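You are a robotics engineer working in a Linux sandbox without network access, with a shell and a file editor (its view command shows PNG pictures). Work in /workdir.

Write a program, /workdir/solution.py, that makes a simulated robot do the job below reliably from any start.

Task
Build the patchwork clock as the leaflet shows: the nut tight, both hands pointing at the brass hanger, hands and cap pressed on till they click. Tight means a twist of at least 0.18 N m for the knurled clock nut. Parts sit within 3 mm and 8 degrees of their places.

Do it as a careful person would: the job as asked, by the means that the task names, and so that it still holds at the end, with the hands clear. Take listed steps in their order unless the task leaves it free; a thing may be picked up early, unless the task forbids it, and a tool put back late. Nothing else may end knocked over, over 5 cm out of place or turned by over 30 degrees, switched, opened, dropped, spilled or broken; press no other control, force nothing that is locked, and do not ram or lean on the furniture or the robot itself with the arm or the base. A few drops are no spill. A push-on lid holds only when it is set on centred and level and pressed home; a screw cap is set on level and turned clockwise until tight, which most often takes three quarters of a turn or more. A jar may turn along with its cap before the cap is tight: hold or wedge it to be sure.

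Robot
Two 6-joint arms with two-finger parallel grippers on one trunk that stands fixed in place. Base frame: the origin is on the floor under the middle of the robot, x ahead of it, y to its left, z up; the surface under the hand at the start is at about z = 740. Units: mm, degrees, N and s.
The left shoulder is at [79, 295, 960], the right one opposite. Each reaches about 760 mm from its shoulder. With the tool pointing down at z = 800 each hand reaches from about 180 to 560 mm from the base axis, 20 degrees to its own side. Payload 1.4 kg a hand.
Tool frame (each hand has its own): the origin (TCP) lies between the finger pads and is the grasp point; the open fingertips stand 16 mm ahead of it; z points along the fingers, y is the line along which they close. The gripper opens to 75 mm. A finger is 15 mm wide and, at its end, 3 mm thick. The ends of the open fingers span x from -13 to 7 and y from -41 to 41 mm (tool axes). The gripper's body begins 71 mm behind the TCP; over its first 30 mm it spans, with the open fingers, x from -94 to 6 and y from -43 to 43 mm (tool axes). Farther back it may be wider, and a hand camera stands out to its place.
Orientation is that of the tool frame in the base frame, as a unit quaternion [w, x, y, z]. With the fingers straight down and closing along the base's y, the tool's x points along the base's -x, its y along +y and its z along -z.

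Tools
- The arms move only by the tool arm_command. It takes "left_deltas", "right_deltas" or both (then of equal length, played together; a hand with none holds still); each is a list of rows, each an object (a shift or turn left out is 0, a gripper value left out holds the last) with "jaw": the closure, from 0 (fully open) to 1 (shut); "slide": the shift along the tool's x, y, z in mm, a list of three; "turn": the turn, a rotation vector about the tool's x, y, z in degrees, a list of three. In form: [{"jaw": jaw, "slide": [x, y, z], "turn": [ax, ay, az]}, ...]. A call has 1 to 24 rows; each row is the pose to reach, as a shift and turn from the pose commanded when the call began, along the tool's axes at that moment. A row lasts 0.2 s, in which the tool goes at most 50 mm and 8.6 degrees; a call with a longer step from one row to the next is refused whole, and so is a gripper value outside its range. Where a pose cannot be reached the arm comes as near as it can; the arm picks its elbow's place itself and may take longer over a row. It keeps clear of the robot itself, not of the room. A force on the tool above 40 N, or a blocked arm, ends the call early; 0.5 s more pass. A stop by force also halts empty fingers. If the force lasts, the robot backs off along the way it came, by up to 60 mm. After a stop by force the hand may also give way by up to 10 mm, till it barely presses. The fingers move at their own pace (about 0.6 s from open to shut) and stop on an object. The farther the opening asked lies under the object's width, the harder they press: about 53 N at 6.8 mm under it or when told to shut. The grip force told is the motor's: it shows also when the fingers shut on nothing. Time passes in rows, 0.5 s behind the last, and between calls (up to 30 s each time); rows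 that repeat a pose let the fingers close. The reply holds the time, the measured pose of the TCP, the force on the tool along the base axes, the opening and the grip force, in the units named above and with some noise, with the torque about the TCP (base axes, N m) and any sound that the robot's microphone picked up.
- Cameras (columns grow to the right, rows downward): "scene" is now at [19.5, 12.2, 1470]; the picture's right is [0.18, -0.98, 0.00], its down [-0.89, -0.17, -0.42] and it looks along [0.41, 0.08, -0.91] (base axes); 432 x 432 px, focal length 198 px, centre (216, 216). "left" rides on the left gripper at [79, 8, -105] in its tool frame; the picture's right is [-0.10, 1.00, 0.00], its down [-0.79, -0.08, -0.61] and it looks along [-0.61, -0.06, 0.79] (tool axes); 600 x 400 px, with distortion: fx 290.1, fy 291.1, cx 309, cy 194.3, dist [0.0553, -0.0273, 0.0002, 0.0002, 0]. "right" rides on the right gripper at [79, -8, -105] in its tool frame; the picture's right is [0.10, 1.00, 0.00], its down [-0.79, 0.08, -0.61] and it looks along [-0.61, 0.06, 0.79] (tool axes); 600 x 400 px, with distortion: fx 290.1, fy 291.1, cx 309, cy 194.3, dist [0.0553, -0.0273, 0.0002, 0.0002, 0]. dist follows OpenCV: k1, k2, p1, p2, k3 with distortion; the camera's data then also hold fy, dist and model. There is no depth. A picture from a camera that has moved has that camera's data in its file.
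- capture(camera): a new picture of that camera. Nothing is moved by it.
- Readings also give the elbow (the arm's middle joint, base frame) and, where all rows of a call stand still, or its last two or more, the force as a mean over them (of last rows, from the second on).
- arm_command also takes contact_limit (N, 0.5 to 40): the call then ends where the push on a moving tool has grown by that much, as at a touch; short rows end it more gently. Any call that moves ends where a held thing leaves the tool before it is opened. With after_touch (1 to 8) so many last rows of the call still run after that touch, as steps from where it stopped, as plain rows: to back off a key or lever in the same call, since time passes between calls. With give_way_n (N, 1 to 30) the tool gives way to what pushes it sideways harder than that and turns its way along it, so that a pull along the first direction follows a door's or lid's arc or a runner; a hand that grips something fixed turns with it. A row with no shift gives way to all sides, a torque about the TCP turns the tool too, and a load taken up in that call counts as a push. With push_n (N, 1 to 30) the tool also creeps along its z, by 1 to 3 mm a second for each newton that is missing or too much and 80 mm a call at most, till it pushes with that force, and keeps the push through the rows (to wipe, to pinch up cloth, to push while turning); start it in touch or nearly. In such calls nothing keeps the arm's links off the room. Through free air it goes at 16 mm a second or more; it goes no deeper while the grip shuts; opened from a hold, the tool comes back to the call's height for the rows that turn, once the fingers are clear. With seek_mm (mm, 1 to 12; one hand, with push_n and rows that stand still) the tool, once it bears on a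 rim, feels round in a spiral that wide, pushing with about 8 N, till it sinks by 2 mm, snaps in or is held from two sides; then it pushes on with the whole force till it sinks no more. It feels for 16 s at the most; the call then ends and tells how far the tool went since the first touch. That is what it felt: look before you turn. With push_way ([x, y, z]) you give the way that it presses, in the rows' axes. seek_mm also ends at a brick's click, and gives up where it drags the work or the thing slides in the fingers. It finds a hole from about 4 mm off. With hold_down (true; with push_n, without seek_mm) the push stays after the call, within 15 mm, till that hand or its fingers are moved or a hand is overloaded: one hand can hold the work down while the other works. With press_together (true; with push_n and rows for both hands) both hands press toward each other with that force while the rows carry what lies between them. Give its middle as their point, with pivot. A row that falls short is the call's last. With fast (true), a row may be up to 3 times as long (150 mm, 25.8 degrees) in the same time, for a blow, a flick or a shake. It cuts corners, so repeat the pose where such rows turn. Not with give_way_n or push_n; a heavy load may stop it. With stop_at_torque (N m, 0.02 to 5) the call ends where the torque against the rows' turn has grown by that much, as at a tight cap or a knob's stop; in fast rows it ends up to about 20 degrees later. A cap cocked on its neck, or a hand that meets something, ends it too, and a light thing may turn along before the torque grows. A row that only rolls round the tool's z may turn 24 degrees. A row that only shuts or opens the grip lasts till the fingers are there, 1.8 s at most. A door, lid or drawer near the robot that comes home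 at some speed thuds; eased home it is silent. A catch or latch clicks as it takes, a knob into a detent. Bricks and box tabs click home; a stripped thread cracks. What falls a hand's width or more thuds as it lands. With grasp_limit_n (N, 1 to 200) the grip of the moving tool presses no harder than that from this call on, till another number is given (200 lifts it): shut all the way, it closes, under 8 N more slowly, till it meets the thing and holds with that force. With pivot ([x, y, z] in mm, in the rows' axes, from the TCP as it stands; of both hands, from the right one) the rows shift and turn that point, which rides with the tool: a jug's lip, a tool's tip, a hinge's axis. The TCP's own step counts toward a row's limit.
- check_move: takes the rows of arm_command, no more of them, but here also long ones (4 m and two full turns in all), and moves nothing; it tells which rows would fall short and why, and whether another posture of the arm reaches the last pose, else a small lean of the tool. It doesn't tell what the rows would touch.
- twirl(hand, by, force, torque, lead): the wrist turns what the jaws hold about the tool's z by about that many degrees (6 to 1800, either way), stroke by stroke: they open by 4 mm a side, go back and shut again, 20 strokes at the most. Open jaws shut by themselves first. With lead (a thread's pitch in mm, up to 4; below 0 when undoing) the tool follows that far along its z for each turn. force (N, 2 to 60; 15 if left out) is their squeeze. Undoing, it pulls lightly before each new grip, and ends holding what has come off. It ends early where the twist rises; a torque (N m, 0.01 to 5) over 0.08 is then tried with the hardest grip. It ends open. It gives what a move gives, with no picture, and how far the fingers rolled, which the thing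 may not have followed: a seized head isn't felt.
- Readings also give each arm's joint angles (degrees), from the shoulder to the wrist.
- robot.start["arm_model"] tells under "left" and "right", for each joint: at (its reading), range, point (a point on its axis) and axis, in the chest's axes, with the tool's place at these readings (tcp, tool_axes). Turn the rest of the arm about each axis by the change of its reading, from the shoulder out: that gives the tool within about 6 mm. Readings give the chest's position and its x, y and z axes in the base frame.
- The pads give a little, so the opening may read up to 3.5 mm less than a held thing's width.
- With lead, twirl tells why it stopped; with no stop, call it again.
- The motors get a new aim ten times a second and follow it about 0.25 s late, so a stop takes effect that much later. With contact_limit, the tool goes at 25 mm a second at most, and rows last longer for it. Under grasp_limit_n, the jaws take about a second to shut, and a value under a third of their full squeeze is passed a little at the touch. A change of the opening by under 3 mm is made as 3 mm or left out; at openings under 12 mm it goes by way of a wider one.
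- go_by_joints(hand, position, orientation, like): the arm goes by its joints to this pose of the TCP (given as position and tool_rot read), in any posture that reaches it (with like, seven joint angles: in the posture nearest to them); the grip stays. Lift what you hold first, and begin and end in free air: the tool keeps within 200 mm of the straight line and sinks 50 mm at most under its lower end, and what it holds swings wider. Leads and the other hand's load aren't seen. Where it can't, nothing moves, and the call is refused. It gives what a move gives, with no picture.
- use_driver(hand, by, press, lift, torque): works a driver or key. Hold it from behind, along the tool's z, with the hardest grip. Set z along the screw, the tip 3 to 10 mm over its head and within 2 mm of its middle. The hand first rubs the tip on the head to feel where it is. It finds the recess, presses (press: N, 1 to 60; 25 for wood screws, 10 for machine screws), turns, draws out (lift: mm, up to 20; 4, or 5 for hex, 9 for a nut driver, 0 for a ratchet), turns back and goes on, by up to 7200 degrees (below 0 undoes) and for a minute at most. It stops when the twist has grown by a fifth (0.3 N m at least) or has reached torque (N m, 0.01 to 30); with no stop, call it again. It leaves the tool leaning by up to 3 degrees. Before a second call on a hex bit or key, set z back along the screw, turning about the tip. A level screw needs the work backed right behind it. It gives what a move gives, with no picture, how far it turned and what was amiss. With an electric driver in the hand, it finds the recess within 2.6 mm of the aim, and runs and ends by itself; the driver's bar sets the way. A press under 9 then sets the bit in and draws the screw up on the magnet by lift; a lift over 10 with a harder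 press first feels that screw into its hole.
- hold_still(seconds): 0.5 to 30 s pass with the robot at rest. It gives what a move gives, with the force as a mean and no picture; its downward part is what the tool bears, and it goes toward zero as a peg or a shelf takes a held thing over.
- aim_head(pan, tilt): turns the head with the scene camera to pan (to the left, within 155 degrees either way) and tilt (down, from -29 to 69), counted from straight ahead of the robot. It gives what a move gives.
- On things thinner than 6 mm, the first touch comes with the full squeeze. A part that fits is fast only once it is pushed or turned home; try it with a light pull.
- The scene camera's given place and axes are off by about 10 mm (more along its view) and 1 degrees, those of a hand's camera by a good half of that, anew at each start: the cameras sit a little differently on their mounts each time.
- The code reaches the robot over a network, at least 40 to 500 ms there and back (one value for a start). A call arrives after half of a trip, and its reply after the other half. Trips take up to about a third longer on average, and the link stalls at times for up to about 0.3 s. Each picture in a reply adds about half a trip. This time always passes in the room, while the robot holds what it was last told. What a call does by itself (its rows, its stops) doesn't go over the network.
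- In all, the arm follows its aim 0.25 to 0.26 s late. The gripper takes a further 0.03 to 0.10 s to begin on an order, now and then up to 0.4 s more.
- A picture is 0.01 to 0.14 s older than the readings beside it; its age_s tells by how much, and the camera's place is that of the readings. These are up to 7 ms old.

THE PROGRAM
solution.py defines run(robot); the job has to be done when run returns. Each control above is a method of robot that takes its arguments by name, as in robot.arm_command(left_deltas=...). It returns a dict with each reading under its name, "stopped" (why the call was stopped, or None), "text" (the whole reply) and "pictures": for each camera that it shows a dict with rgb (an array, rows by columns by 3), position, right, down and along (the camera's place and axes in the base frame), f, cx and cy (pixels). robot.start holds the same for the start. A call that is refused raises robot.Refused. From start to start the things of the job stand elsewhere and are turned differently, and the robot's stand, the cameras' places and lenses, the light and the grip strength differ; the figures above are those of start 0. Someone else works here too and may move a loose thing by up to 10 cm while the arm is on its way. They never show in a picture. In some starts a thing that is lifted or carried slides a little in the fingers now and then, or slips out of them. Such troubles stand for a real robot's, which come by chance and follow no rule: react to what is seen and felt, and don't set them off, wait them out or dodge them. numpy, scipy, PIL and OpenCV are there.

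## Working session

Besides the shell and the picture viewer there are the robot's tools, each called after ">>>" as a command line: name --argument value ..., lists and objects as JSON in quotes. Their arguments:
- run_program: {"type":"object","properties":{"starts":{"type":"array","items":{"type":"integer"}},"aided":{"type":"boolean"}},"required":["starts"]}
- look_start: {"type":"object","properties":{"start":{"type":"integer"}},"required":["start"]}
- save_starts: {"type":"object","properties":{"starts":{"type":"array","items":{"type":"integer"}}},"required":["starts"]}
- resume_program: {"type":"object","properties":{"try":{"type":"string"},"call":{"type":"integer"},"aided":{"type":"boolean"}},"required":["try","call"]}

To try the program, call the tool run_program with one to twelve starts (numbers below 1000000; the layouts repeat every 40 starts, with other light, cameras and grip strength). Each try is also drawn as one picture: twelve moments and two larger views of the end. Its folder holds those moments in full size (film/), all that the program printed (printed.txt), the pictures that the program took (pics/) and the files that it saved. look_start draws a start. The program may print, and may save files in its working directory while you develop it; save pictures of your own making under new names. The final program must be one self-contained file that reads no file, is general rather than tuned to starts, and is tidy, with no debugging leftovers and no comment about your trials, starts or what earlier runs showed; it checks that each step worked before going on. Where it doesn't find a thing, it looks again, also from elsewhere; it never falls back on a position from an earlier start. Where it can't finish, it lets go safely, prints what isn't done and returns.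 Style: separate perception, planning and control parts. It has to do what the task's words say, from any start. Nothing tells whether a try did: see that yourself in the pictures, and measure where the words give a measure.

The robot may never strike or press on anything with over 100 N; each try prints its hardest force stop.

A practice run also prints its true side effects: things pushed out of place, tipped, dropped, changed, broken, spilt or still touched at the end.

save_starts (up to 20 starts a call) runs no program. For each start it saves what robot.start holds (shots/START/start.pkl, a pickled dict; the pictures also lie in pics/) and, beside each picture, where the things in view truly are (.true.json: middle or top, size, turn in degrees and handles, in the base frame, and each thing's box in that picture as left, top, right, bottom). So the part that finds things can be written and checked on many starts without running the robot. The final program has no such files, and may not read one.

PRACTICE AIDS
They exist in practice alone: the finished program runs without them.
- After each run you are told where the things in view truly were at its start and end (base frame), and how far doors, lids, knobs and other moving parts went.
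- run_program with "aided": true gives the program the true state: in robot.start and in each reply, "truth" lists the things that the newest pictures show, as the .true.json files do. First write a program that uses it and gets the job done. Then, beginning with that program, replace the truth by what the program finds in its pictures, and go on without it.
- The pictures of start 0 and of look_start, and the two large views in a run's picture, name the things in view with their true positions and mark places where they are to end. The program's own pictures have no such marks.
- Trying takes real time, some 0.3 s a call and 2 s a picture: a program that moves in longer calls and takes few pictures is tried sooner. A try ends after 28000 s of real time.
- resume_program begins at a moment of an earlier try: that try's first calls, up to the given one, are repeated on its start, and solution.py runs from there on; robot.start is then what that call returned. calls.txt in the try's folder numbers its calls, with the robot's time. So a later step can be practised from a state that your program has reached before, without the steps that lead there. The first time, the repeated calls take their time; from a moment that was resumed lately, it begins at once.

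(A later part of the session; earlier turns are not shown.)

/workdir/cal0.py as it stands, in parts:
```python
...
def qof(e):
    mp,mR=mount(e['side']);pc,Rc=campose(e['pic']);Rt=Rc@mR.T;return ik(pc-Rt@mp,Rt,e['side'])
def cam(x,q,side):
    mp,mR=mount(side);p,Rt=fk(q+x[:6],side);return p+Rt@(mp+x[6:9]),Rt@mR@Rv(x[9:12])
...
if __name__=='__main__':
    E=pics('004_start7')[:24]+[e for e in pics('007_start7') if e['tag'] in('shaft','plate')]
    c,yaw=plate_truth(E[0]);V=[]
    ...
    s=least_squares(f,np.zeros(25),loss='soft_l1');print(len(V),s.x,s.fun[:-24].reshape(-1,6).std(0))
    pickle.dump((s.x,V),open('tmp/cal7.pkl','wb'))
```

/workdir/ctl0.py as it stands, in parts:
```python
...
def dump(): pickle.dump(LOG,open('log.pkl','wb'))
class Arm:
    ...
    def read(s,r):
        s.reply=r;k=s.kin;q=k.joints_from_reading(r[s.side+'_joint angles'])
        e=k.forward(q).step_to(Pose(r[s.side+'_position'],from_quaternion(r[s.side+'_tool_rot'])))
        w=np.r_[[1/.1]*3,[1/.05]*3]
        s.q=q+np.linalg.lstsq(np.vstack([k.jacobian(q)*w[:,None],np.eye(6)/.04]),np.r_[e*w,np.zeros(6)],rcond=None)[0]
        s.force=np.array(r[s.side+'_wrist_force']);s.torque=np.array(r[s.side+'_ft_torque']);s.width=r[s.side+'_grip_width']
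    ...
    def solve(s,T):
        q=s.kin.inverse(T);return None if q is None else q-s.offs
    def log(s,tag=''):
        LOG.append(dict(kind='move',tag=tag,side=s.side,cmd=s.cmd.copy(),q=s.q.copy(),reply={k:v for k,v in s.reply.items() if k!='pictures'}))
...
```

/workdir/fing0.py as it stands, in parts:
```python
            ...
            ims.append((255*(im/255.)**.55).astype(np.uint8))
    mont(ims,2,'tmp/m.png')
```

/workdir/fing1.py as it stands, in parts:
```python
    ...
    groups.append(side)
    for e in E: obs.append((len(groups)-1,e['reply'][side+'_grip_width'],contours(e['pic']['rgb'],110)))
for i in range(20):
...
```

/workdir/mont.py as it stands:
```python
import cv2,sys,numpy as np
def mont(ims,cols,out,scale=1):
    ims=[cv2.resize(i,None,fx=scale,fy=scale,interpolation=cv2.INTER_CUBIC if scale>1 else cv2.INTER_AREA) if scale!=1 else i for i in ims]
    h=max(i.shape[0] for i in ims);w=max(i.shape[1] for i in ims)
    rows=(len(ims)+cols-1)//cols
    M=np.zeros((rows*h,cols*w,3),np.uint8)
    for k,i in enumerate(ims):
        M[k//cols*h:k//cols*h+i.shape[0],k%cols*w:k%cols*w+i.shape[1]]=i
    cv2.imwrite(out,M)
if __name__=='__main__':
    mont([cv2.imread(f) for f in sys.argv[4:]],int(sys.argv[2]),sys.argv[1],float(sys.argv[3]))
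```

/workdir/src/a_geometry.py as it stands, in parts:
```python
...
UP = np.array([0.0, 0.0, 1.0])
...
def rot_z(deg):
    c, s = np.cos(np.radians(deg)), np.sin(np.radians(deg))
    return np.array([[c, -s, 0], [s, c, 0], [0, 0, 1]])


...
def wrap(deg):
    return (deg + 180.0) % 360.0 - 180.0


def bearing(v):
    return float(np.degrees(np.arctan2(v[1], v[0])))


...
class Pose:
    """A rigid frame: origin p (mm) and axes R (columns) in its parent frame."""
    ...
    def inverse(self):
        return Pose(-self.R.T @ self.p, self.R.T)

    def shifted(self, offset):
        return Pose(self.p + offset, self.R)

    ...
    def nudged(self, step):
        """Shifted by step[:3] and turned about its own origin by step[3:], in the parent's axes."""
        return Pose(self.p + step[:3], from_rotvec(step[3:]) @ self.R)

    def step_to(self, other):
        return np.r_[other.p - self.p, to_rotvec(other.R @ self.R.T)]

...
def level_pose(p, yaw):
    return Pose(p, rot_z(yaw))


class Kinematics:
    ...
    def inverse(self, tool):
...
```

```bash
cd /workdir; cat > src/b_shapes.py <<'E'

# ======================================================================== the kit and the gripper


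def prism(outline, bottom, top):
    outline = np.asarray(outline, float)
    return np.vstack([np.c_[outline, np.full(len(outline), float(z))] for z in (bottom, top)])


def mirrored(half):
    return list(half) + [(x, -y) for x, y in reversed(half) if y]


def circle(radius, corners=24):
    a = np.arange(corners) * 2 * np.pi / corners
    return radius * np.c_[np.cos(a), np.sin(a)]


def cylinder(radius, bottom, top, corners=24):
    return prism(circle(radius, corners), bottom, top)


class Kind:
    """A sort of part. Its frame lies in its underside, x toward a petal's wide end or a hand's point."""

    def __init__(self, name, colour, solids, span, grip_depth, hole=0.0, round_part=False):
        self.name, self.colour, self.solids = name, colour, solids
        self.span = span                # width between the fingers
        self.grip_depth = grip_depth    # height of the fingertips over the underside
        self.hole = hole                # radius of a hole that shows from above
        self.round = round_part
        points = np.vstack(solids)
        self.height = float(points[:, 2].max())
        self.radius = float(np.hypot(points[:, 0], points[:, 1]).max())
        self.is_petal = name.endswith("petal")


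PETAL_OUTLINE = mirrored([(-29.2, 5.8), (17.0, 18.3), (23.5, 15.0), (27.5, 8.0), (29.2, 0.0)])
HUB = cylinder(9.0, 0, 7)
PETALS = {colour: Kind(colour + " petal", colour, [prism(PETAL_OUTLINE, 0, 12)], 58.4, 3.5)
          for colour in ("red", "yellow", "green", "blue", "purple", "pink")}
MEDALLION = Kind("medallion", "cream", [cylinder(28.0, 0, 8, 36)], 56.0, 2.0, hole=5.3, round_part=True)
NUT = Kind("nut", "brass", [cylinder(12.6, 0, 8)], 25.0, 2.0, hole=5.2, round_part=True)
HOUR_HAND = Kind("hour hand", "black", [HUB, prism(mirrored([(7, 2.9), (35, 5.5), (50, 0.3)]), 0, 2)], 18.0, 1.7)
MINUTE_HAND = Kind("minute hand", "black", [HUB, prism(mirrored([(7, 3.0), (53, 4.0), (76, 0.3)]), 0, 2)], 18.0, 1.7)
CAP = Kind("cap", "orange", [np.vstack([cylinder(6.0, 0, 8), cylinder(3.5, 9.6, 10, 12)])], 12.0, 2.0, round_part=True)
KINDS = [*PETALS.values(), MEDALLION, NUT, HOUR_HAND, MINUTE_HAND, CAP]

# The plate's frame lies in its face, at the shaft, with x toward the hanger.
TABLE_HEIGHT = 740.0
PLATE_HEIGHT = 22.6
PLATE_RADIUS = 94.0
PLATE_DISC = cylinder(PLATE_RADIUS, -7.5, 0, 96)
RIB_HEIGHT = 5.3
RIB_RING = 57.2
RIBS = [prism(mirrored([(47.5, 2), (67, 2)]), 0, RIB_HEIGHT) @ rot_z(-30 * hour).T for hour in range(12)]
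HANGER_HOLE = np.array([113.0, 0.0, -7.5])
SLEEVE = cylinder(4.9, 0, 27, 16)
SHAFT_HEIGHT = 51.5
SHAFT = [SLEEVE, cylinder(3.3, 27, SHAFT_HEIGHT, 8)]
PETAL_RING = 53.0

# One finger in tool axes, y counted from its pad: the edges that the hand camera sees, and its bulk.
FINGER_EDGES = np.array([[5.64, 17.05, -34.5], [5.61, 12.05, -22.5], [5.45, 7.67, -11.6], [5.44, 2.73, 15.86],
                         [4.54, 0.34, 16.03], [-5.62, 0.28, 15.94], [-18.41, 0.25, 1.66], [-28.4, 0.92, -9.5],
                         [-49.51, 2.18, -34.5]])
FINGER_SOLIDS = [np.array([[5.5, 0, 16], [5.5, 2.8, 16], [-5.6, 0, 16], [-5.6, 2.8, 16],
                           [5.5, 0, -11.6], [5.5, 7.7, -11.6], [-30, 0, -11.6], [-30, 7.7, -11.6]]),
                 np.array([[5.5, 0, -11.6], [5.5, 7.7, -11.6], [-30, 0, -11.6], [-30, 7.7, -11.6],
                           [6, 0, -72], [6, 34, -62], [6, 34, -72], [-82, 0, -72], [-82, 24, -72]])]
PALM = prism(mirrored([(-94, 48), (10, 48)]), -100, -63)
FINGERTIP = np.array([0.0, 0.0, 16.0])
FULL_OPENING = 75.0


def finger_points(points, opening):
    """The given points of a finger, for both fingers, in tool axes."""
    return [(points + [0, opening / 2, 0]) * [1, side, 1] for side in (-1, 1)]


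def gripper_solids(opening):
    return [PALM] + [solid for piece in FINGER_SOLIDS for solid in finger_points(piece, opening)]

E
cat > src/c_perception.py <<'E'

# ======================================================================== perception

# colour: hue, hue tolerance, least saturation, least and greatest value, all relative to the bare table
COLOURS = {"red": (0, 10, 0.36, 0.10, 9), "yellow": (51, 12, 0.42, 0.25, 9), "green": (116, 32, 0.26, 0.05, 9),
           "blue": (221, 20, 0.20, 0.10, 9), "purple": (269, 22, 0.22, 0.10, 9), "pink": (336, 14, 0.13, 0.15, 9),
           "brass": (35, 12, 0.55, 0.08, 1.2), "orange": (21, 9, 0.42, 0.35, 9), "wood": (39, 17, 0.14, 0.35, 9),
           "cream": (48, 28, 0.045, 0.80, 9)}


def ramp(x, middle, width):
    return np.clip((x - middle) / width + 0.5, 0, 1)


def sample(image, uv):
    uv = np.asarray(uv, np.float32)
    return cv2.remap(image, uv[..., 0], uv[..., 1], cv2.INTER_LINEAR, borderMode=cv2.BORDER_REPLICATE)


def table_colour(rgb, guess=None):
    """The colour of the bare table: the commonest light grey in the picture."""
    pixels = rgb[:260:4, ::4].reshape(-1, 3).astype(float) + 1
    white = np.ones(3) if guess is None else guess / guess.mean()
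    for tolerance in ((0.22, 0.10, 0.05) if guess is None else (0.07,)):
        balanced = pixels / white
        grey = pixels[(np.ptp(balanced, axis=1) < tolerance * balanced.max(1)) & (balanced.min(1) > 75)]
        if len(grey) < 150:
            return np.full(3, 190.0) if guess is None else guess
        colour = np.median(grey, axis=0)
        white = colour / colour.mean()
    return colour


class View:
    """A hand camera's picture, with the camera's pose in the room and on the tool."""

    def __init__(self, picture, camera, mount, opening, white):
        self.fx, self.fy = picture["f"], picture.get("fy", picture["f"])
        self.cx, self.cy = picture["cx"], picture["cy"]
        self.dist = np.array(picture.get("dist", np.zeros(5)), float)
        self.raw = picture["rgb"]
        self.size = np.array(self.raw.shape[1::-1])
        self.camera, self.mount, self.opening = camera, mount, opening
        level = table_colour(self.raw, white).mean() / white.mean()
        self.rgb = (self.raw / (white * level)).astype(np.float32)
        self.hsv = cv2.cvtColor(cv2.GaussianBlur(self.rgb, (0, 0), 0.6), cv2.COLOR_RGB2HSV)

    @property
    def tool(self):
        return self.camera @ self.mount.inverse()

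    def local(self, points):
        return (np.asarray(points, float) - self.camera.p) @ self.camera.R

    def lens(self, X):
        """Pixels of points given in the camera's axes."""
        depth = np.maximum(X[..., 2], 5.0)
        x, y = X[..., 0] / depth, X[..., 1] / depth
        r2 = np.minimum(x * x + y * y, 2.2)
        k1, k2, p1, p2, k3 = self.dist
        gain = 1 + r2 * (k1 + r2 * (k2 + r2 * k3))
        return np.stack([self.fx * (x * gain + 2 * p1 * x * y + p2 * (r2 + 2 * x * x)) + self.cx,
                         self.fy * (y * gain + p1 * (r2 + 2 * y * y) + 2 * p2 * x * y) + self.cy], -1)

    def project(self, points):
        return self.lens(self.local(points))

    def on_plane(self, uv, height):
        """Where the rays of these pixels meet a level plane; far away for rays that miss it."""
        matrix = np.array([[self.fx, 0, self.cx], [0, self.fy, self.cy], [0, 0, 1]])
        flat = cv2.undistortPoints(np.asarray(uv, float).reshape(-1, 1, 2), matrix, self.dist).reshape(-1, 2)
        rays = np.c_[flat, np.ones(len(flat))] @ self.camera.R.T
        return self.camera.p + rays * ((height - self.camera.p[2]) / np.minimum(rays[:, 2:], -0.02))

    def inside(self, uv, border=4):
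        return np.all((uv > border) & (uv < self.size - 1 - border), axis=-1)

    def mask(self, solids, grow=0):
        """The pixels that convex solids, given in the room's frame, cover."""
        out = np.zeros(self.raw.shape[:2], np.uint8)
        for solid in solids:
            uv = np.clip(self.project(solid), -3000, 3000)
            cv2.fillConvexPoly(out, cv2.convexHull(np.round(uv * 8).astype(np.int32)), 1, shift=3)
        if grow:
            out = cv2.dilate(out, cv2.getStructuringElement(cv2.MORPH_ELLIPSE, (2 * grow + 1,) * 2))
        return out > 0

    def hidden(self, solids=(), grow=3):
        """The pixels behind the gripper or the given solids."""
        tool = self.tool
        return self.mask([tool(s) for s in gripper_solids(self.opening)] + list(solids), grow)

    def covered(self, mask, uv):
        ij = np.clip(np.round(uv).astype(int), 0, self.size - 1)
        return mask[ij[..., 1], ij[..., 0]]

    def likeness(self, colour):
        """For each pixel, from 0 to 1, how much it looks like this colour."""
        hue, saturation, value = np.moveaxis(self.hsv, 2, 0)
        if colour == "black":
            return (1 - ramp(value, 0.48, 0.3)) * (1 - ramp(saturation * value, 0.13, 0.08))
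        if colour == "dark":
            return 1 - ramp(value, 0.66, 0.5)
        centre, tolerance, least, darkest, lightest = COLOURS[colour]
        like = ramp(tolerance - abs(wrap(hue - centre)), 0, 0.6 * tolerance) * ramp(saturation, least, 0.7 * least)
        like *= ramp(value, darkest, 0.1) * (1 - ramp(value, lightest, 0.2))
        if colour == "cream":
            like *= 1 - ramp(saturation, 0.25, 0.06)
        return like


def outline_samples(view, solid, pose, spacing):
    """Points along a convex solid's outline in the picture: in its own frame, as pixels, and outward normals."""
    X = view.local(pose(solid))
    flat = X[:, :2] / np.maximum(X[:, 2:], 5.0) * view.fx
    corners = cv2.convexHull(flat.astype(np.float32), returnPoints=False, clockwise=False).ravel()
    ring = np.r_[corners, corners[0]]
    run = np.r_[0, np.cumsum(np.linalg.norm(np.diff(flat[ring], axis=0), axis=1))]
    at = np.linspace(0, run[-1], int(np.clip(run[-1] / spacing, 8, 250)), endpoint=False) + 0.3
    edge = np.clip(np.searchsorted(run, at) - 1, 0, len(corners) - 1)
    along = solid[ring[edge + 1]] - solid[ring[edge]]
    points = solid[ring[edge]] + along * ((at - run[edge]) / (np.diff(run)[edge] + 1e-9))[:, None]
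    uv = view.project(pose(points))
    tangent = view.project(pose(points + 0.01 * along)) - uv
    tangent /= np.linalg.norm(tangent, axis=1, keepdims=True) + 1e-12
    return points, uv, np.c_[tangent[:, 1], -tangent[:, 0]]


def find_edges(view, likeness, uv, normals, reach):
    """How far along each normal the likeness ends (pixels), and whether it clearly does."""
    step = 0.25
    offsets = np.arange(-reach - 2, reach + 2 + step, step)
    path = uv[:, None] + normals[:, None] * offsets[None, :, None]
    like, colour = sample(likeness, path), sample(view.rgb, path)
    fall = like[:, :-16] - like[:, 16:]
    slope = np.linalg.norm(colour[:, 11:-5] - colour[:, 5:-11], axis=2)
    offsets = offsets[8:-8]
    best = (np.maximum(fall, 0) * slope * (1 - 0.3 * abs(offsets) / reach)).argmax(1)
    rows = np.arange(len(uv))
    peak = slope[rows, best]
    weight = np.maximum(slope - 0.6 * peak[:, None], 0) * (abs(offsets - offsets[best][:, None]) < 1.3)
    shift = (weight * offsets).sum(1) / (weight.sum(1) + 1e-9)
    return shift, (fall[rows, best] > 0.3) & (peak > 0.04) & (best > 0) & (best < len(offsets) - 1)


class Feature:
    """A convex solid whose outline shows against a different colour, unless the given pixels hide it."""

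    def __init__(self, solid, likeness, hidden, spacing=2.5):
        self.solid, self.likeness, self.hidden, self.spacing = solid, likeness, hidden, spacing


class Fit:
    """A fitted pose, the share of the visible outline that agrees with it, and how firmly it is fixed."""

    def __init__(self, pose, agreement=0.0, points=0, visible=0.0, information=None):
        self.pose, self.agreement, self.points, self.visible = pose, agreement, points, visible
        self.information = np.zeros((6, 6)) if information is None else information


def match_outlines(view, features_at, pose, reach):
    """Model points, the edge pixels found for them, their normals, and the counts in view and in all."""
    found, in_view, total = [], 0, 0
    for feature in features_at(pose):
        points, uv, normals = outline_samples(view, feature.solid, pose, feature.spacing)
        total += len(uv)
        keep = view.inside(uv) & ~view.covered(feature.hidden, uv)
        if not keep.any():
            continue
        points, uv, normals = points[keep], uv[keep], normals[keep]
        in_view += len(uv)
        shift, clear = find_edges(view, feature.likeness, uv, normals, reach)
        edges = uv + normals * shift[:, None]
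        clear &= ~view.covered(feature.hidden, edges)
        found.append(np.c_[points, edges, normals][clear])
    found = np.vstack(found) if found else np.zeros((0, 7))
    return found[:, :3], found[:, 3:5], found[:, 5:], in_view, total


def fit_outlines(view, features_at, start, spread, reaches=(6, 3, 2), prior=None):
    """Refines a pose until the features' outlines lie on the picture's edges.

    spread: how far the pose may lie from the prior, as three shifts (mm) and three turns (degrees) in room axes.
    """
    pixel_noise = 0.7
    prior = start if prior is None else prior
    stiffness = np.diag(1 / np.square(spread))
    pose, fit = start, Fit(start)
    for reach in reaches:
        points, edges, normals, in_view, total = match_outlines(view, features_at, pose, reach)
        if len(points) < 6:
            return Fit(pose, visible=in_view / max(total, 1))

        def misfit(trial):
            return ((view.project(trial(points)) - edges) * normals).sum(1)

        for scale in (reach / 2, reach / 3, reach / 4):
            error = misfit(pose)
            J = np.column_stack([(misfit(pose.nudged(0.02 * axis)) - error) / 0.02 for axis in np.eye(6)])
            weight = 1 / (1 + (error / scale) ** 2) / pixel_noise ** 2
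            information = J.T @ (J * weight[:, None])
            pull = J.T @ (weight * error) + stiffness @ prior.step_to(pose)
            pose = pose.nudged(-np.linalg.solve(information + stiffness, pull))
        agreeing = int((abs(misfit(pose)) < 0.9).sum())
        fit = Fit(pose, agreeing / in_view, agreeing, in_view / total, information)
    return fit


def part_features(view, kind, hidden):
    """A function that lists the outlines of a part at a given pose."""
    like = view.likeness(kind.colour)
    if kind is MEDALLION:
        like = np.maximum(like, ramp(view.hsv[..., 2], 1.0, 0.3) * (view.hsv[..., 1] < 0.25)).astype(np.float32)
        face = cylinder(kind.radius, kind.height, kind.height, 36)
        hole = cylinder(kind.hole, kind.height, kind.height, 16)
        return lambda pose: [Feature(face, like, hidden, 3.5), Feature(hole, 1 - like, hidden, 1.2)]

    def features_at(pose):
        if len(kind.solids) == 1:
            return [Feature(kind.solids[0], like, hidden, 2.5 if kind.is_petal else 1.5)]
        hub, blade = kind.solids
        return [Feature(hub, like, hidden | view.mask([pose(blade)], 2), 1.2),
                Feature(blade, like, hidden | view.mask([pose(hub)], 2))]
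    return features_at


def fit_part(view, kind, start, spread, behind=(), reaches=(6, 3, 2), prior=None):
    """Fits a part near a given pose; behind: solids that may hide some of it."""
    return fit_outlines(view, part_features(view, kind, view.hidden(behind, 2)), start, spread, reaches, prior)


def fit_plate(view, start, spread, on_plate=(), held=(), reaches=(6, 3, 2)):
    """Fits the plate by its rim and its bare ribs; on_plate: solids in the plate's frame; held: in the room's."""
    wood, dark = view.likeness("wood"), view.likeness("dark")

    def features_at(pose):
        hidden = view.hidden([pose(s) for s in [*SHAFT, *on_plate]] + list(held))
        hanger = view.mask([pose(prism(mirrored([(85, 12), (125, 12)]), -10, -7))], 1)
        return [Feature(PLATE_DISC, wood, hidden | hanger, 5)] + [Feature(rib, dark, hidden) for rib in RIBS]
    return fit_outlines(view, features_at, start, spread, reaches)


def fit_fingers(views, nominal):
    """The camera's pose on the tool, from where the two fingers show in its pictures."""
    a, b = FINGER_EDGES[:-1], FINGER_EDGES[1:]
    counts = np.array([5, 5, 16, 4, 4, 8, 5, 8])
    points = np.vstack([np.linspace(p, q, 2 * n + 1)[1::2] for p, q, n in zip(a, b, counts)])
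    along = np.repeat(b - a, counts, axis=0)
    blacks = [view.likeness("black") for view in views]

    def outline(view, mount):
        to_camera = mount.inverse()
        uv, ahead = (np.vstack([view.lens(to_camera(f)) for f in finger_points(p, view.opening)])
                     for p in (points, points + 0.01 * along))
        tangent = (ahead - uv) / np.linalg.norm(ahead - uv, axis=1, keepdims=True)
        return uv, np.c_[tangent[:, 1], -tangent[:, 0]] * np.repeat([1, -1], len(points))[:, None]

    def contrast(mount):
        total = 0.0
        for view, black in zip(views, soft):
            uv, normals = outline(view, mount)
            total += (sample(black, (uv - 3 * normals)[None]) - sample(black, (uv + 3 * normals)[None])).sum()
        return total

    soft = [cv2.GaussianBlur(black, (0, 0), 2.5) for black in blacks]
    grid = np.arange(-15, 16, 3.0)
    mount = max((nominal.shifted([x, y, z]) for x in grid for y in grid for z in grid), key=contrast)
    spread = np.array([6, 6, 6, 0.5, 0.5, 0.5])
    for reach in (7, 3, 2):
        matches = []
        for view, black in zip(views, blacks):
            uv, normals = outline(view, mount)
            shift, clear = find_edges(view, black, uv, normals, reach)
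            matches.append((uv + normals * shift[:, None], normals * clear[:, None]))

        def misfit(x):
            trial = nominal.nudged(x[:6])
            errors = [((outline(view, trial)[0] - edges) * normals).sum(1) + x[6] * normals.any(1)
                      for view, (edges, normals) in zip(views, matches)]
            return np.r_[np.concatenate(errors), 0.5 * x[:6] / spread, x[6]]
        found = least_squares(misfit, np.r_[nominal.step_to(mount), 0], loss="cauchy", f_scale=reach / 5)
        mount = nominal.nudged(found.x[:6])
    return mount


def blobs(mask, least):
    """The pixels (column, row) of each connected patch of at least so many."""
    count, labels, stats, _ = cv2.connectedComponentsWithStats(mask.astype(np.uint8))
    for label in range(1, count):
        left, top, width, height, area = stats[label]
        if area >= least:
            yield np.argwhere(labels[top:top + height, left:left + width] == label)[:, ::-1] + [left, top]


def patch_pose(view, kind, pixels, height):
    """The level pose in which a part lying at this height best explains a patch of pixels."""
    spots = view.on_plane(pixels, height + (1.5 if kind.colour == "black" else kind.height / 2))[:, :2]
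    middle = spots.mean(0)
    if kind.round:
        return [level_pose([*middle, height], 0)]
    axis = np.linalg.eigh(np.cov((spots - middle).T))[1][:, 1]
    if kind.is_petal:
        return [level_pose([*(middle - 3.8 * rot_z(yaw)[:2, 0]), height], yaw)
                for yaw in bearing(axis) + np.array([0, 180, 30, 210, -30, 150])]
    poses = []
    for way in (axis, -axis):
        end = ((spots - middle) @ way).min()
        poses.append(level_pose([*(middle + way * (end + 10)), height], bearing(way)))
    return poses


def overlap(view, kind, pose, patch, hidden):
    """Intersection over union of a patch and the part's outline."""
    model = view.mask([pose(s) for s in kind.solids]) & ~hidden
    return (model & patch).sum() / max((model | patch).sum(), 1)


def find_parts(view, kind, height, wanted, behind=()):
    """Every fit of this kind of part lying level at the given height, at places that wanted(point) accepts."""
    hidden = view.hidden(behind)
    if kind is MEDALLION:
        candidates = (view.hsv[..., 2] < 0.75 * cv2.blur(view.hsv[..., 2], (15, 15))) & ~hidden
    else:
        candidates = (view.likeness(kind.colour) > 0.5) & ~hidden
        if kind.is_petal:
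            candidates = cv2.morphologyEx(candidates.astype(np.uint8), cv2.MORPH_CLOSE, np.ones((5, 5))) > 0
    features_at = part_features(view, kind, hidden)
    fits = []
    for pixels in blobs(candidates, 4 if kind is MEDALLION else 12):
        spot = view.on_plane(pixels.mean(0), height + kind.height)[0]
        if not wanted(spot):
            continue
        if kind is MEDALLION:
            start = level_pose(spot - UP * kind.height, 0)
            hole = view.mask([start(cylinder(kind.hole, kind.height, kind.height))]).sum()
            if not 0.25 * hole < len(pixels) < 2.0 * hole:
                continue
        else:
            expected = view.mask([level_pose(spot - UP * kind.height, 0)(s) for s in kind.solids]).sum()
            if not 0.3 * expected < len(pixels) < 2.5 * expected:
                continue
            patch = np.zeros_like(hidden)
            patch[pixels[:, 1], pixels[:, 0]] = True
            start = max(patch_pose(view, kind, pixels, height), key=lambda p: overlap(view, kind, p, patch, hidden))
        spread = [10, 10, 1.5, 0.3, 0.3, 0.1 if kind.round else 30]
        fit = fit_outlines(view, features_at, start, spread, (8, 4, 2, 2) if kind.is_petal else (5, 3, 2))
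        if kind is not MEDALLION and overlap(view, kind, fit.pose, patch, hidden) < 0.5:
            continue
        if fit.agreement > 0.45 and fit.visible > 0.45 and abs(fit.pose.p[2] - height) < 5:
            fits.append(fit)
    return fits

E
cat > dev.py <<'E'
import glob,pickle,json,sys
_src=''.join(open(f).read() for f in sorted(glob.glob('/workdir/src/*.py')))
exec(compile(_src,'SRC','exec'))
open('/workdir/tmp/SRC.py','w').write(_src)
from mont import mont
np.set_printoptions(precision=2,suppress=True,linewidth=200)
def load(run): return pickle.load(open(glob.glob(f'/workdir/runs/{run}*/log.pkl')[0],'rb'))
def draw(view,items,scale=3):
    im=cv2.resize(np.ascontiguousarray(view.raw[...,::-1]),None,fx=scale,fy=scale,interpolation=cv2.INTER_CUBIC)
    for solids,pose,col in items:
        for s in solids:
            u=(view.project(pose(s))+.5)*scale-.5
            cv2.polylines(im,[cv2.convexHull(np.round(np.clip(u,-9000,9000)*8).astype(np.int32))],True,col,1,cv2.LINE_AA,3)
    return im
def crop(im,view,p,w,h,scale=3):
    u=(view.project(p)*scale).astype(int);x=int(np.clip(u[0]-w//2,0,im.shape[1]-w));y=int(np.clip(u[1]-h//2,0,im.shape[0]-h));return im[y:y+h,x:x+w]
E
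cat > t1.py <<'E'
from dev import *
import cal0,time
x7,_=pickle.load(open('tmp/cal7.pkl','rb'))
P=[e for e in load('007_start7') if e['kind']=='pic']
def mk(e):
    side=e['side'];x=x7[:12] if side=='left' else x7[12:24]
    return View(e['pic'],Pose(*cal0.cam(x,cal0.qof(e),side)),MOUNT[side],e['reply'][side+'_grip_width'],W[side])
MOUNT={s:Pose(*cal0.mount(s)) for s in ('left','right')};W={'left':table_colour(P[0]['pic']['rgb']),'right':table_colour(P[8]['pic']['rgb'])}
for s,i in (('left',0),('right',8)):
    n=MOUNT[s];t=time.time()
    for idx in ([0],[7],[0,2],[3]): m=fit_fingers([mk(P[i+k]) for k in idx],n);print(s,n.step_to(m),m.inverse()(FINGERTIP))
    MOUNT[s]=m;print(time.time()-t)
ims=[];FITS=[]
for e in P[16:43]:
    v=mk(e)
    for k in KINDS:
        t=time.time();F=find_parts(v,k,740.3,lambda p:np.linalg.norm(p-v.camera.p)<260)
        for f in F:
            FITS.append((k.name,v,f))
            if len(ims)<40 and f.visible>.9:
                im=crop(draw(v,[(k.solids,f.pose,(255,255,0))],2),v,f.pose([0,0,4]),200,200,2).copy()
                cv2.putText(im,'%s %.2f'%(k.name,f.agreement),(2,12),0,.45,(255,0,0));cv2.putText(im,str(f.pose.p.round(1)),(2,195),0,.45,(255,0,0));ims.append(im)
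mont(ims,10,'tmp/m.png')
pickle.dump(FITS,open('tmp/fits.pkl','wb'))
E
time python3 t1.py
```

```text
left [ 3.27 -4.39 -6.9  -0.09  0.26 -0.15] [  4.47 -12.4  151.7 ]
left [ 3.22 -4.3  -6.96 -0.06  0.29 -0.13] [  4.47 -12.38 151.72]
left [ 3.24 -4.28 -6.94 -0.07  0.26 -0.12] [  4.46 -12.43 151.71]
left [ 3.27 -4.27 -6.99 -0.07  0.27 -0.1 ] [  4.46 -12.41 151.77]
2.3813509941101074
right [-0.52  3.01  5.11 -0.16 -0.13  0.19] [ -3.11  -8.98 139.88]
right [-0.52  3.04  5.08 -0.15 -0.13  0.2 ] [ -3.11  -8.99 139.9 ]
right [-0.52  3.24  5.03 -0.11 -0.15  0.27] [ -3.13  -9.06 139.93]
right [-0.56  3.08  5.16 -0.14 -0.13  0.19] [ -3.15  -8.97 139.82]
2.502633810043335
real	0m17.669s
user	0m15.874s
sys	0m1.184s
```

View /workdir/tmp/m.png

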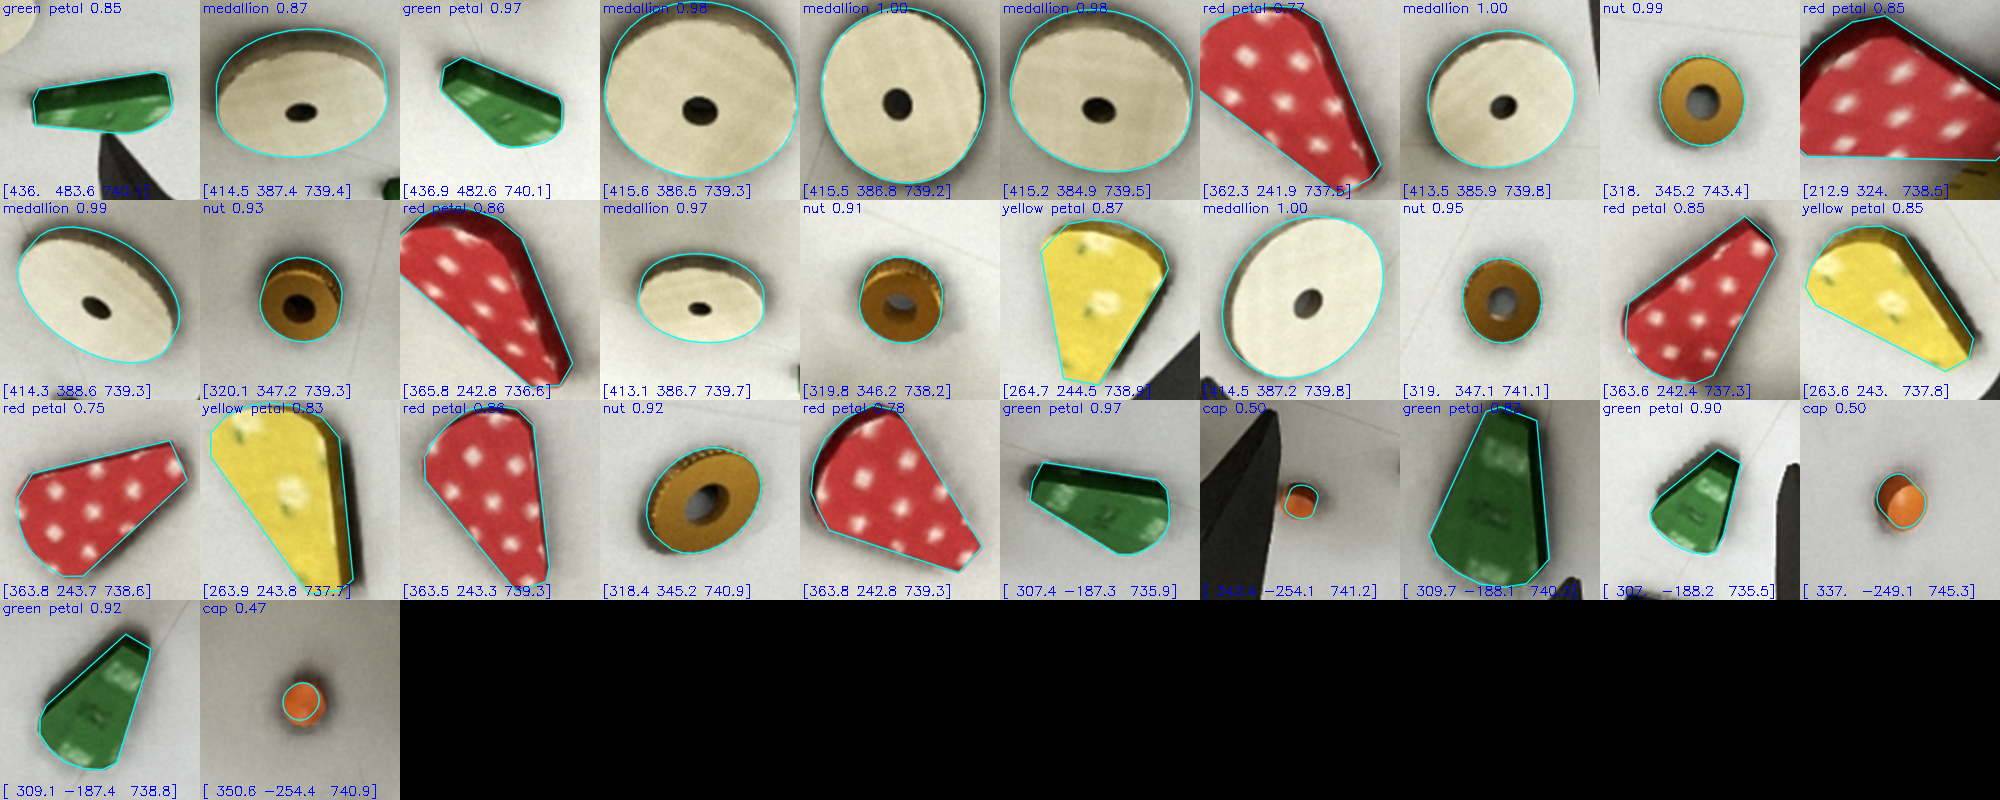

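```bash
cd /workdir; ls; ls src runs tmp; wc -l src/*.py ctl0.py dev.py t1.py probe.py; cat src/a_geometry.py
```

```text
an1.py
an2.py
an3.py
an4.py
an5.py
an6.py
base0.py
base1.py
cal0.py
ctl0.py
dev.py
fing0.py
fing1.py
fitplate.py
kin0.py
mont.py
pics
probe.py
runs
shots
solution.py
src
start0
t1.py
tmp
util.py
vis0.py
runs:
002_start1
003_start0
004_start1
004_start7
005_start7
006_start7
007_start7
008_start7

src:
a_geometry.py
b_shapes.py
c_perception.py

tmp:
SRC.py
cal7.pkl
finger.pkl
fits.pkl
m.png
plate.pkl
plate2.pkl
  178 src/a_geometry.py
   83 src/b_shapes.py
  352 src/c_perception.py
   73 ctl0.py
   16 dev.py
   24 t1.py
   32 probe.py
  758 total
import cv2
import numpy as np
from scipy.ndimage import map_coordinates
from scipy.optimize import least_squares

# ======================================================================== geometry

UP = np.array([0.0, 0.0, 1.0])
TOOL_DOWN = np.diag([-1.0, 1.0, -1.0])


def rot_x(deg):
    c, s = np.cos(np.radians(deg)), np.sin(np.radians(deg))
    return np.array([[1, 0, 0], [0, c, -s], [0, s, c]])


def rot_y(deg):
    c, s = np.cos(np.radians(deg)), np.sin(np.radians(deg))
    return np.array([[c, 0, s], [0, 1, 0], [-s, 0, c]])


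def rot_z(deg):
    c, s = np.cos(np.radians(deg)), np.sin(np.radians(deg))
    return np.array([[c, -s, 0], [s, c, 0], [0, 0, 1]])


def from_rotvec(deg):
    return cv2.Rodrigues(np.radians(np.asarray(deg, float)))[0]


def to_rotvec(R):
    axis = np.array([R[2, 1] - R[1, 2], R[0, 2] - R[2, 0], R[1, 0] - R[0, 1]]) / 2
    sine, cosine = np.linalg.norm(axis), (np.trace(R) - 1) / 2
    if sine < 1e-4 and cosine < 0:
        return np.degrees(cv2.Rodrigues(R)[0].ravel())
    return axis * np.degrees(np.arctan2(sine, cosine)) / max(sine, 1e-12)


def from_quaternion(quat):
    w, *v = np.asarray(quat, float) / np.linalg.norm(quat)
    K = np.array([[0, -v[2], v[1]], [v[2], 0, -v[0]], [-v[1], v[0], 0]])
    return np.eye(3) + 2 * w * K + 2 * K @ K


def to_quaternion(R):
    turn = np.radians(to_rotvec(R))
    angle = np.linalg.norm(turn)
    return [float(np.cos(angle / 2)), *map(float, turn * np.sin(angle / 2) / max(angle, 1e-12))]


def nearest_rotation(M):
    u, _, v = np.linalg.svd(M)
    return u @ v


def wrap(deg):
    return (deg + 180.0) % 360.0 - 180.0


def bearing(v):
    return float(np.degrees(np.arctan2(v[1], v[0])))


def flat_distance(a, b):
    return float(np.hypot(a[0] - b[0], a[1] - b[1]))


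class Pose:
    """A rigid frame: origin p (mm) and axes R (columns) in its parent frame."""

    def __init__(self, p=(0, 0, 0), R=None):
        self.p = np.array(p, float)
        self.R = np.eye(3) if R is None else R

    def __matmul__(self, other):
        return Pose(self.p + self.R @ other.p, self.R @ other.R)

    def __call__(self, points):
        return np.asarray(points, float) @ self.R.T + self.p

    def inverse(self):
        return Pose(-self.R.T @ self.p, self.R.T)

    def shifted(self, offset):
        return Pose(self.p + offset, self.R)

    def raised(self, height):
        return self.shifted(UP * height)

    def nudged(self, step):
        """Shifted by step[:3] and turned about its own origin by step[3:], in the parent's axes."""
        return Pose(self.p + step[:3], from_rotvec(step[3:]) @ self.R)

    def step_to(self, other):
        return np.r_[other.p - self.p, to_rotvec(other.R @ self.R.T)]

    @property
    def yaw(self):
        return bearing(self.R[:, 0])

    @property
    def tilt(self):
        return float(np.degrees(np.arccos(np.clip(self.R[2, 2], -1, 1))))


def level_pose(p, yaw):
    return Pose(p, rot_z(yaw))


class Kinematics:
    """Closed-form kinematics of one arm. Joints: base, shoulder, elbow, wrist pitch, wrist yaw, roll."""

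    SHOULDER_OUT = 20.0
    UPPER_ARM = 264.0
    FOREARM = np.array([245.0, 0.0, 60.0])
    WRIST = 74.0
    HAND = np.array([166.3, 0.0, -44.0])
    FLANGE_TO_TOOL = np.array([[0.0, 0, 1], [0, 1, 0], [-1, 0, 0]])

    def __init__(self, side):
        self.sign = 1 if side == "right" else -1
        self.base = np.array([60.0, -300.0 * self.sign, 960.0])
        self.low = np.array([-148.0, -88, -88, -88, -88, -118])
        self.high = np.array([148.0, 118, 85, 88, 88, 118])

    def joints_from_reading(self, angles):
        s = self.sign
        return np.array([s * angles[0], angles[1], angles[3] - 90, angles[4], s * (90 - angles[5]), s * angles[6]])

    def reading_from_joints(self, q):
        s = self.sign
        return [float(v) for v in (s * q[0], q[1], 0, q[2] + 90, q[3], 90 - s * q[4], s * q[5])]

    def chain(self, q):
        """The tool's pose, and a point and the direction of each joint's axis."""
        R1 = rot_z(q[0])
        R2 = R1 @ rot_y(q[1])
        R3 = R2 @ rot_y(q[2])
        R4 = R3 @ rot_y(q[3])
        R5 = R4 @ rot_z(q[4])
        R6 = R5 @ rot_x(q[5])
        shoulder = self.base + R1[:, 0] * self.SHOULDER_OUT
        elbow = shoulder + R2[:, 2] * self.UPPER_ARM
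        pitch = elbow + R3 @ self.FOREARM
        wrist = pitch + R4[:, 0] * self.WRIST
        points = np.array([self.base, shoulder, elbow, pitch, wrist, wrist])
        axes = np.array([UP, R1[:, 1], R1[:, 1], R1[:, 1], R4[:, 2], R5[:, 0]])
        return Pose(wrist + R6 @ self.HAND, R6 @ self.FLANGE_TO_TOOL), points, axes

    def forward(self, q):
        return self.chain(q)[0]

    def jacobian(self, q, point=None):
        """Shift of a point on the tool (mm) and turn of the tool (degrees) for each degree of each joint."""
        tool, points, axes = self.chain(q)
        point = tool.p if point is None else point
        return np.vstack([np.cross(axes, point - points).T * np.pi / 180, axes.T])

    def inverse(self, tool):
        flange = tool.R @ self.FLANGE_TO_TOOL.T
        wrist = tool.p - flange @ self.HAND - self.base
        q1 = bearing(wrist)
        M = rot_z(-q1) @ flange
        pitch = np.arctan2(-M[2, 0], M[0, 0])
        x = np.hypot(wrist[0], wrist[1]) - self.SHOULDER_OUT - self.WRIST * np.cos(pitch)
        z = wrist[2] + self.WRIST * np.sin(pitch)
        span, a, b = np.hypot(x, z), self.UPPER_ARM, np.linalg.norm(self.FOREARM)
        if not 60 < span < a + b - 1:
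            return None
        q2 = np.arctan2(x, z) - np.arccos((a * a + span * span - b * b) / (2 * a * span))
        q3 = np.pi - np.arccos((a * a + b * b - span * span) / (2 * a * b)) - np.arctan2(*self.FOREARM[::2])
        q5, q6 = np.arcsin(np.clip(M[1, 0], -1, 1)), np.arctan2(-M[1, 2], M[1, 1])
        return np.r_[q1, np.degrees([q2, q3, pitch - q2 - q3, q5, q6])]

    def margin(self, q):
        """Degrees left to the nearest joint end; very negative where there is no solution."""
        return -999.0 if q is None else float(min((q - self.low).min(), (self.high - q).min()))
```

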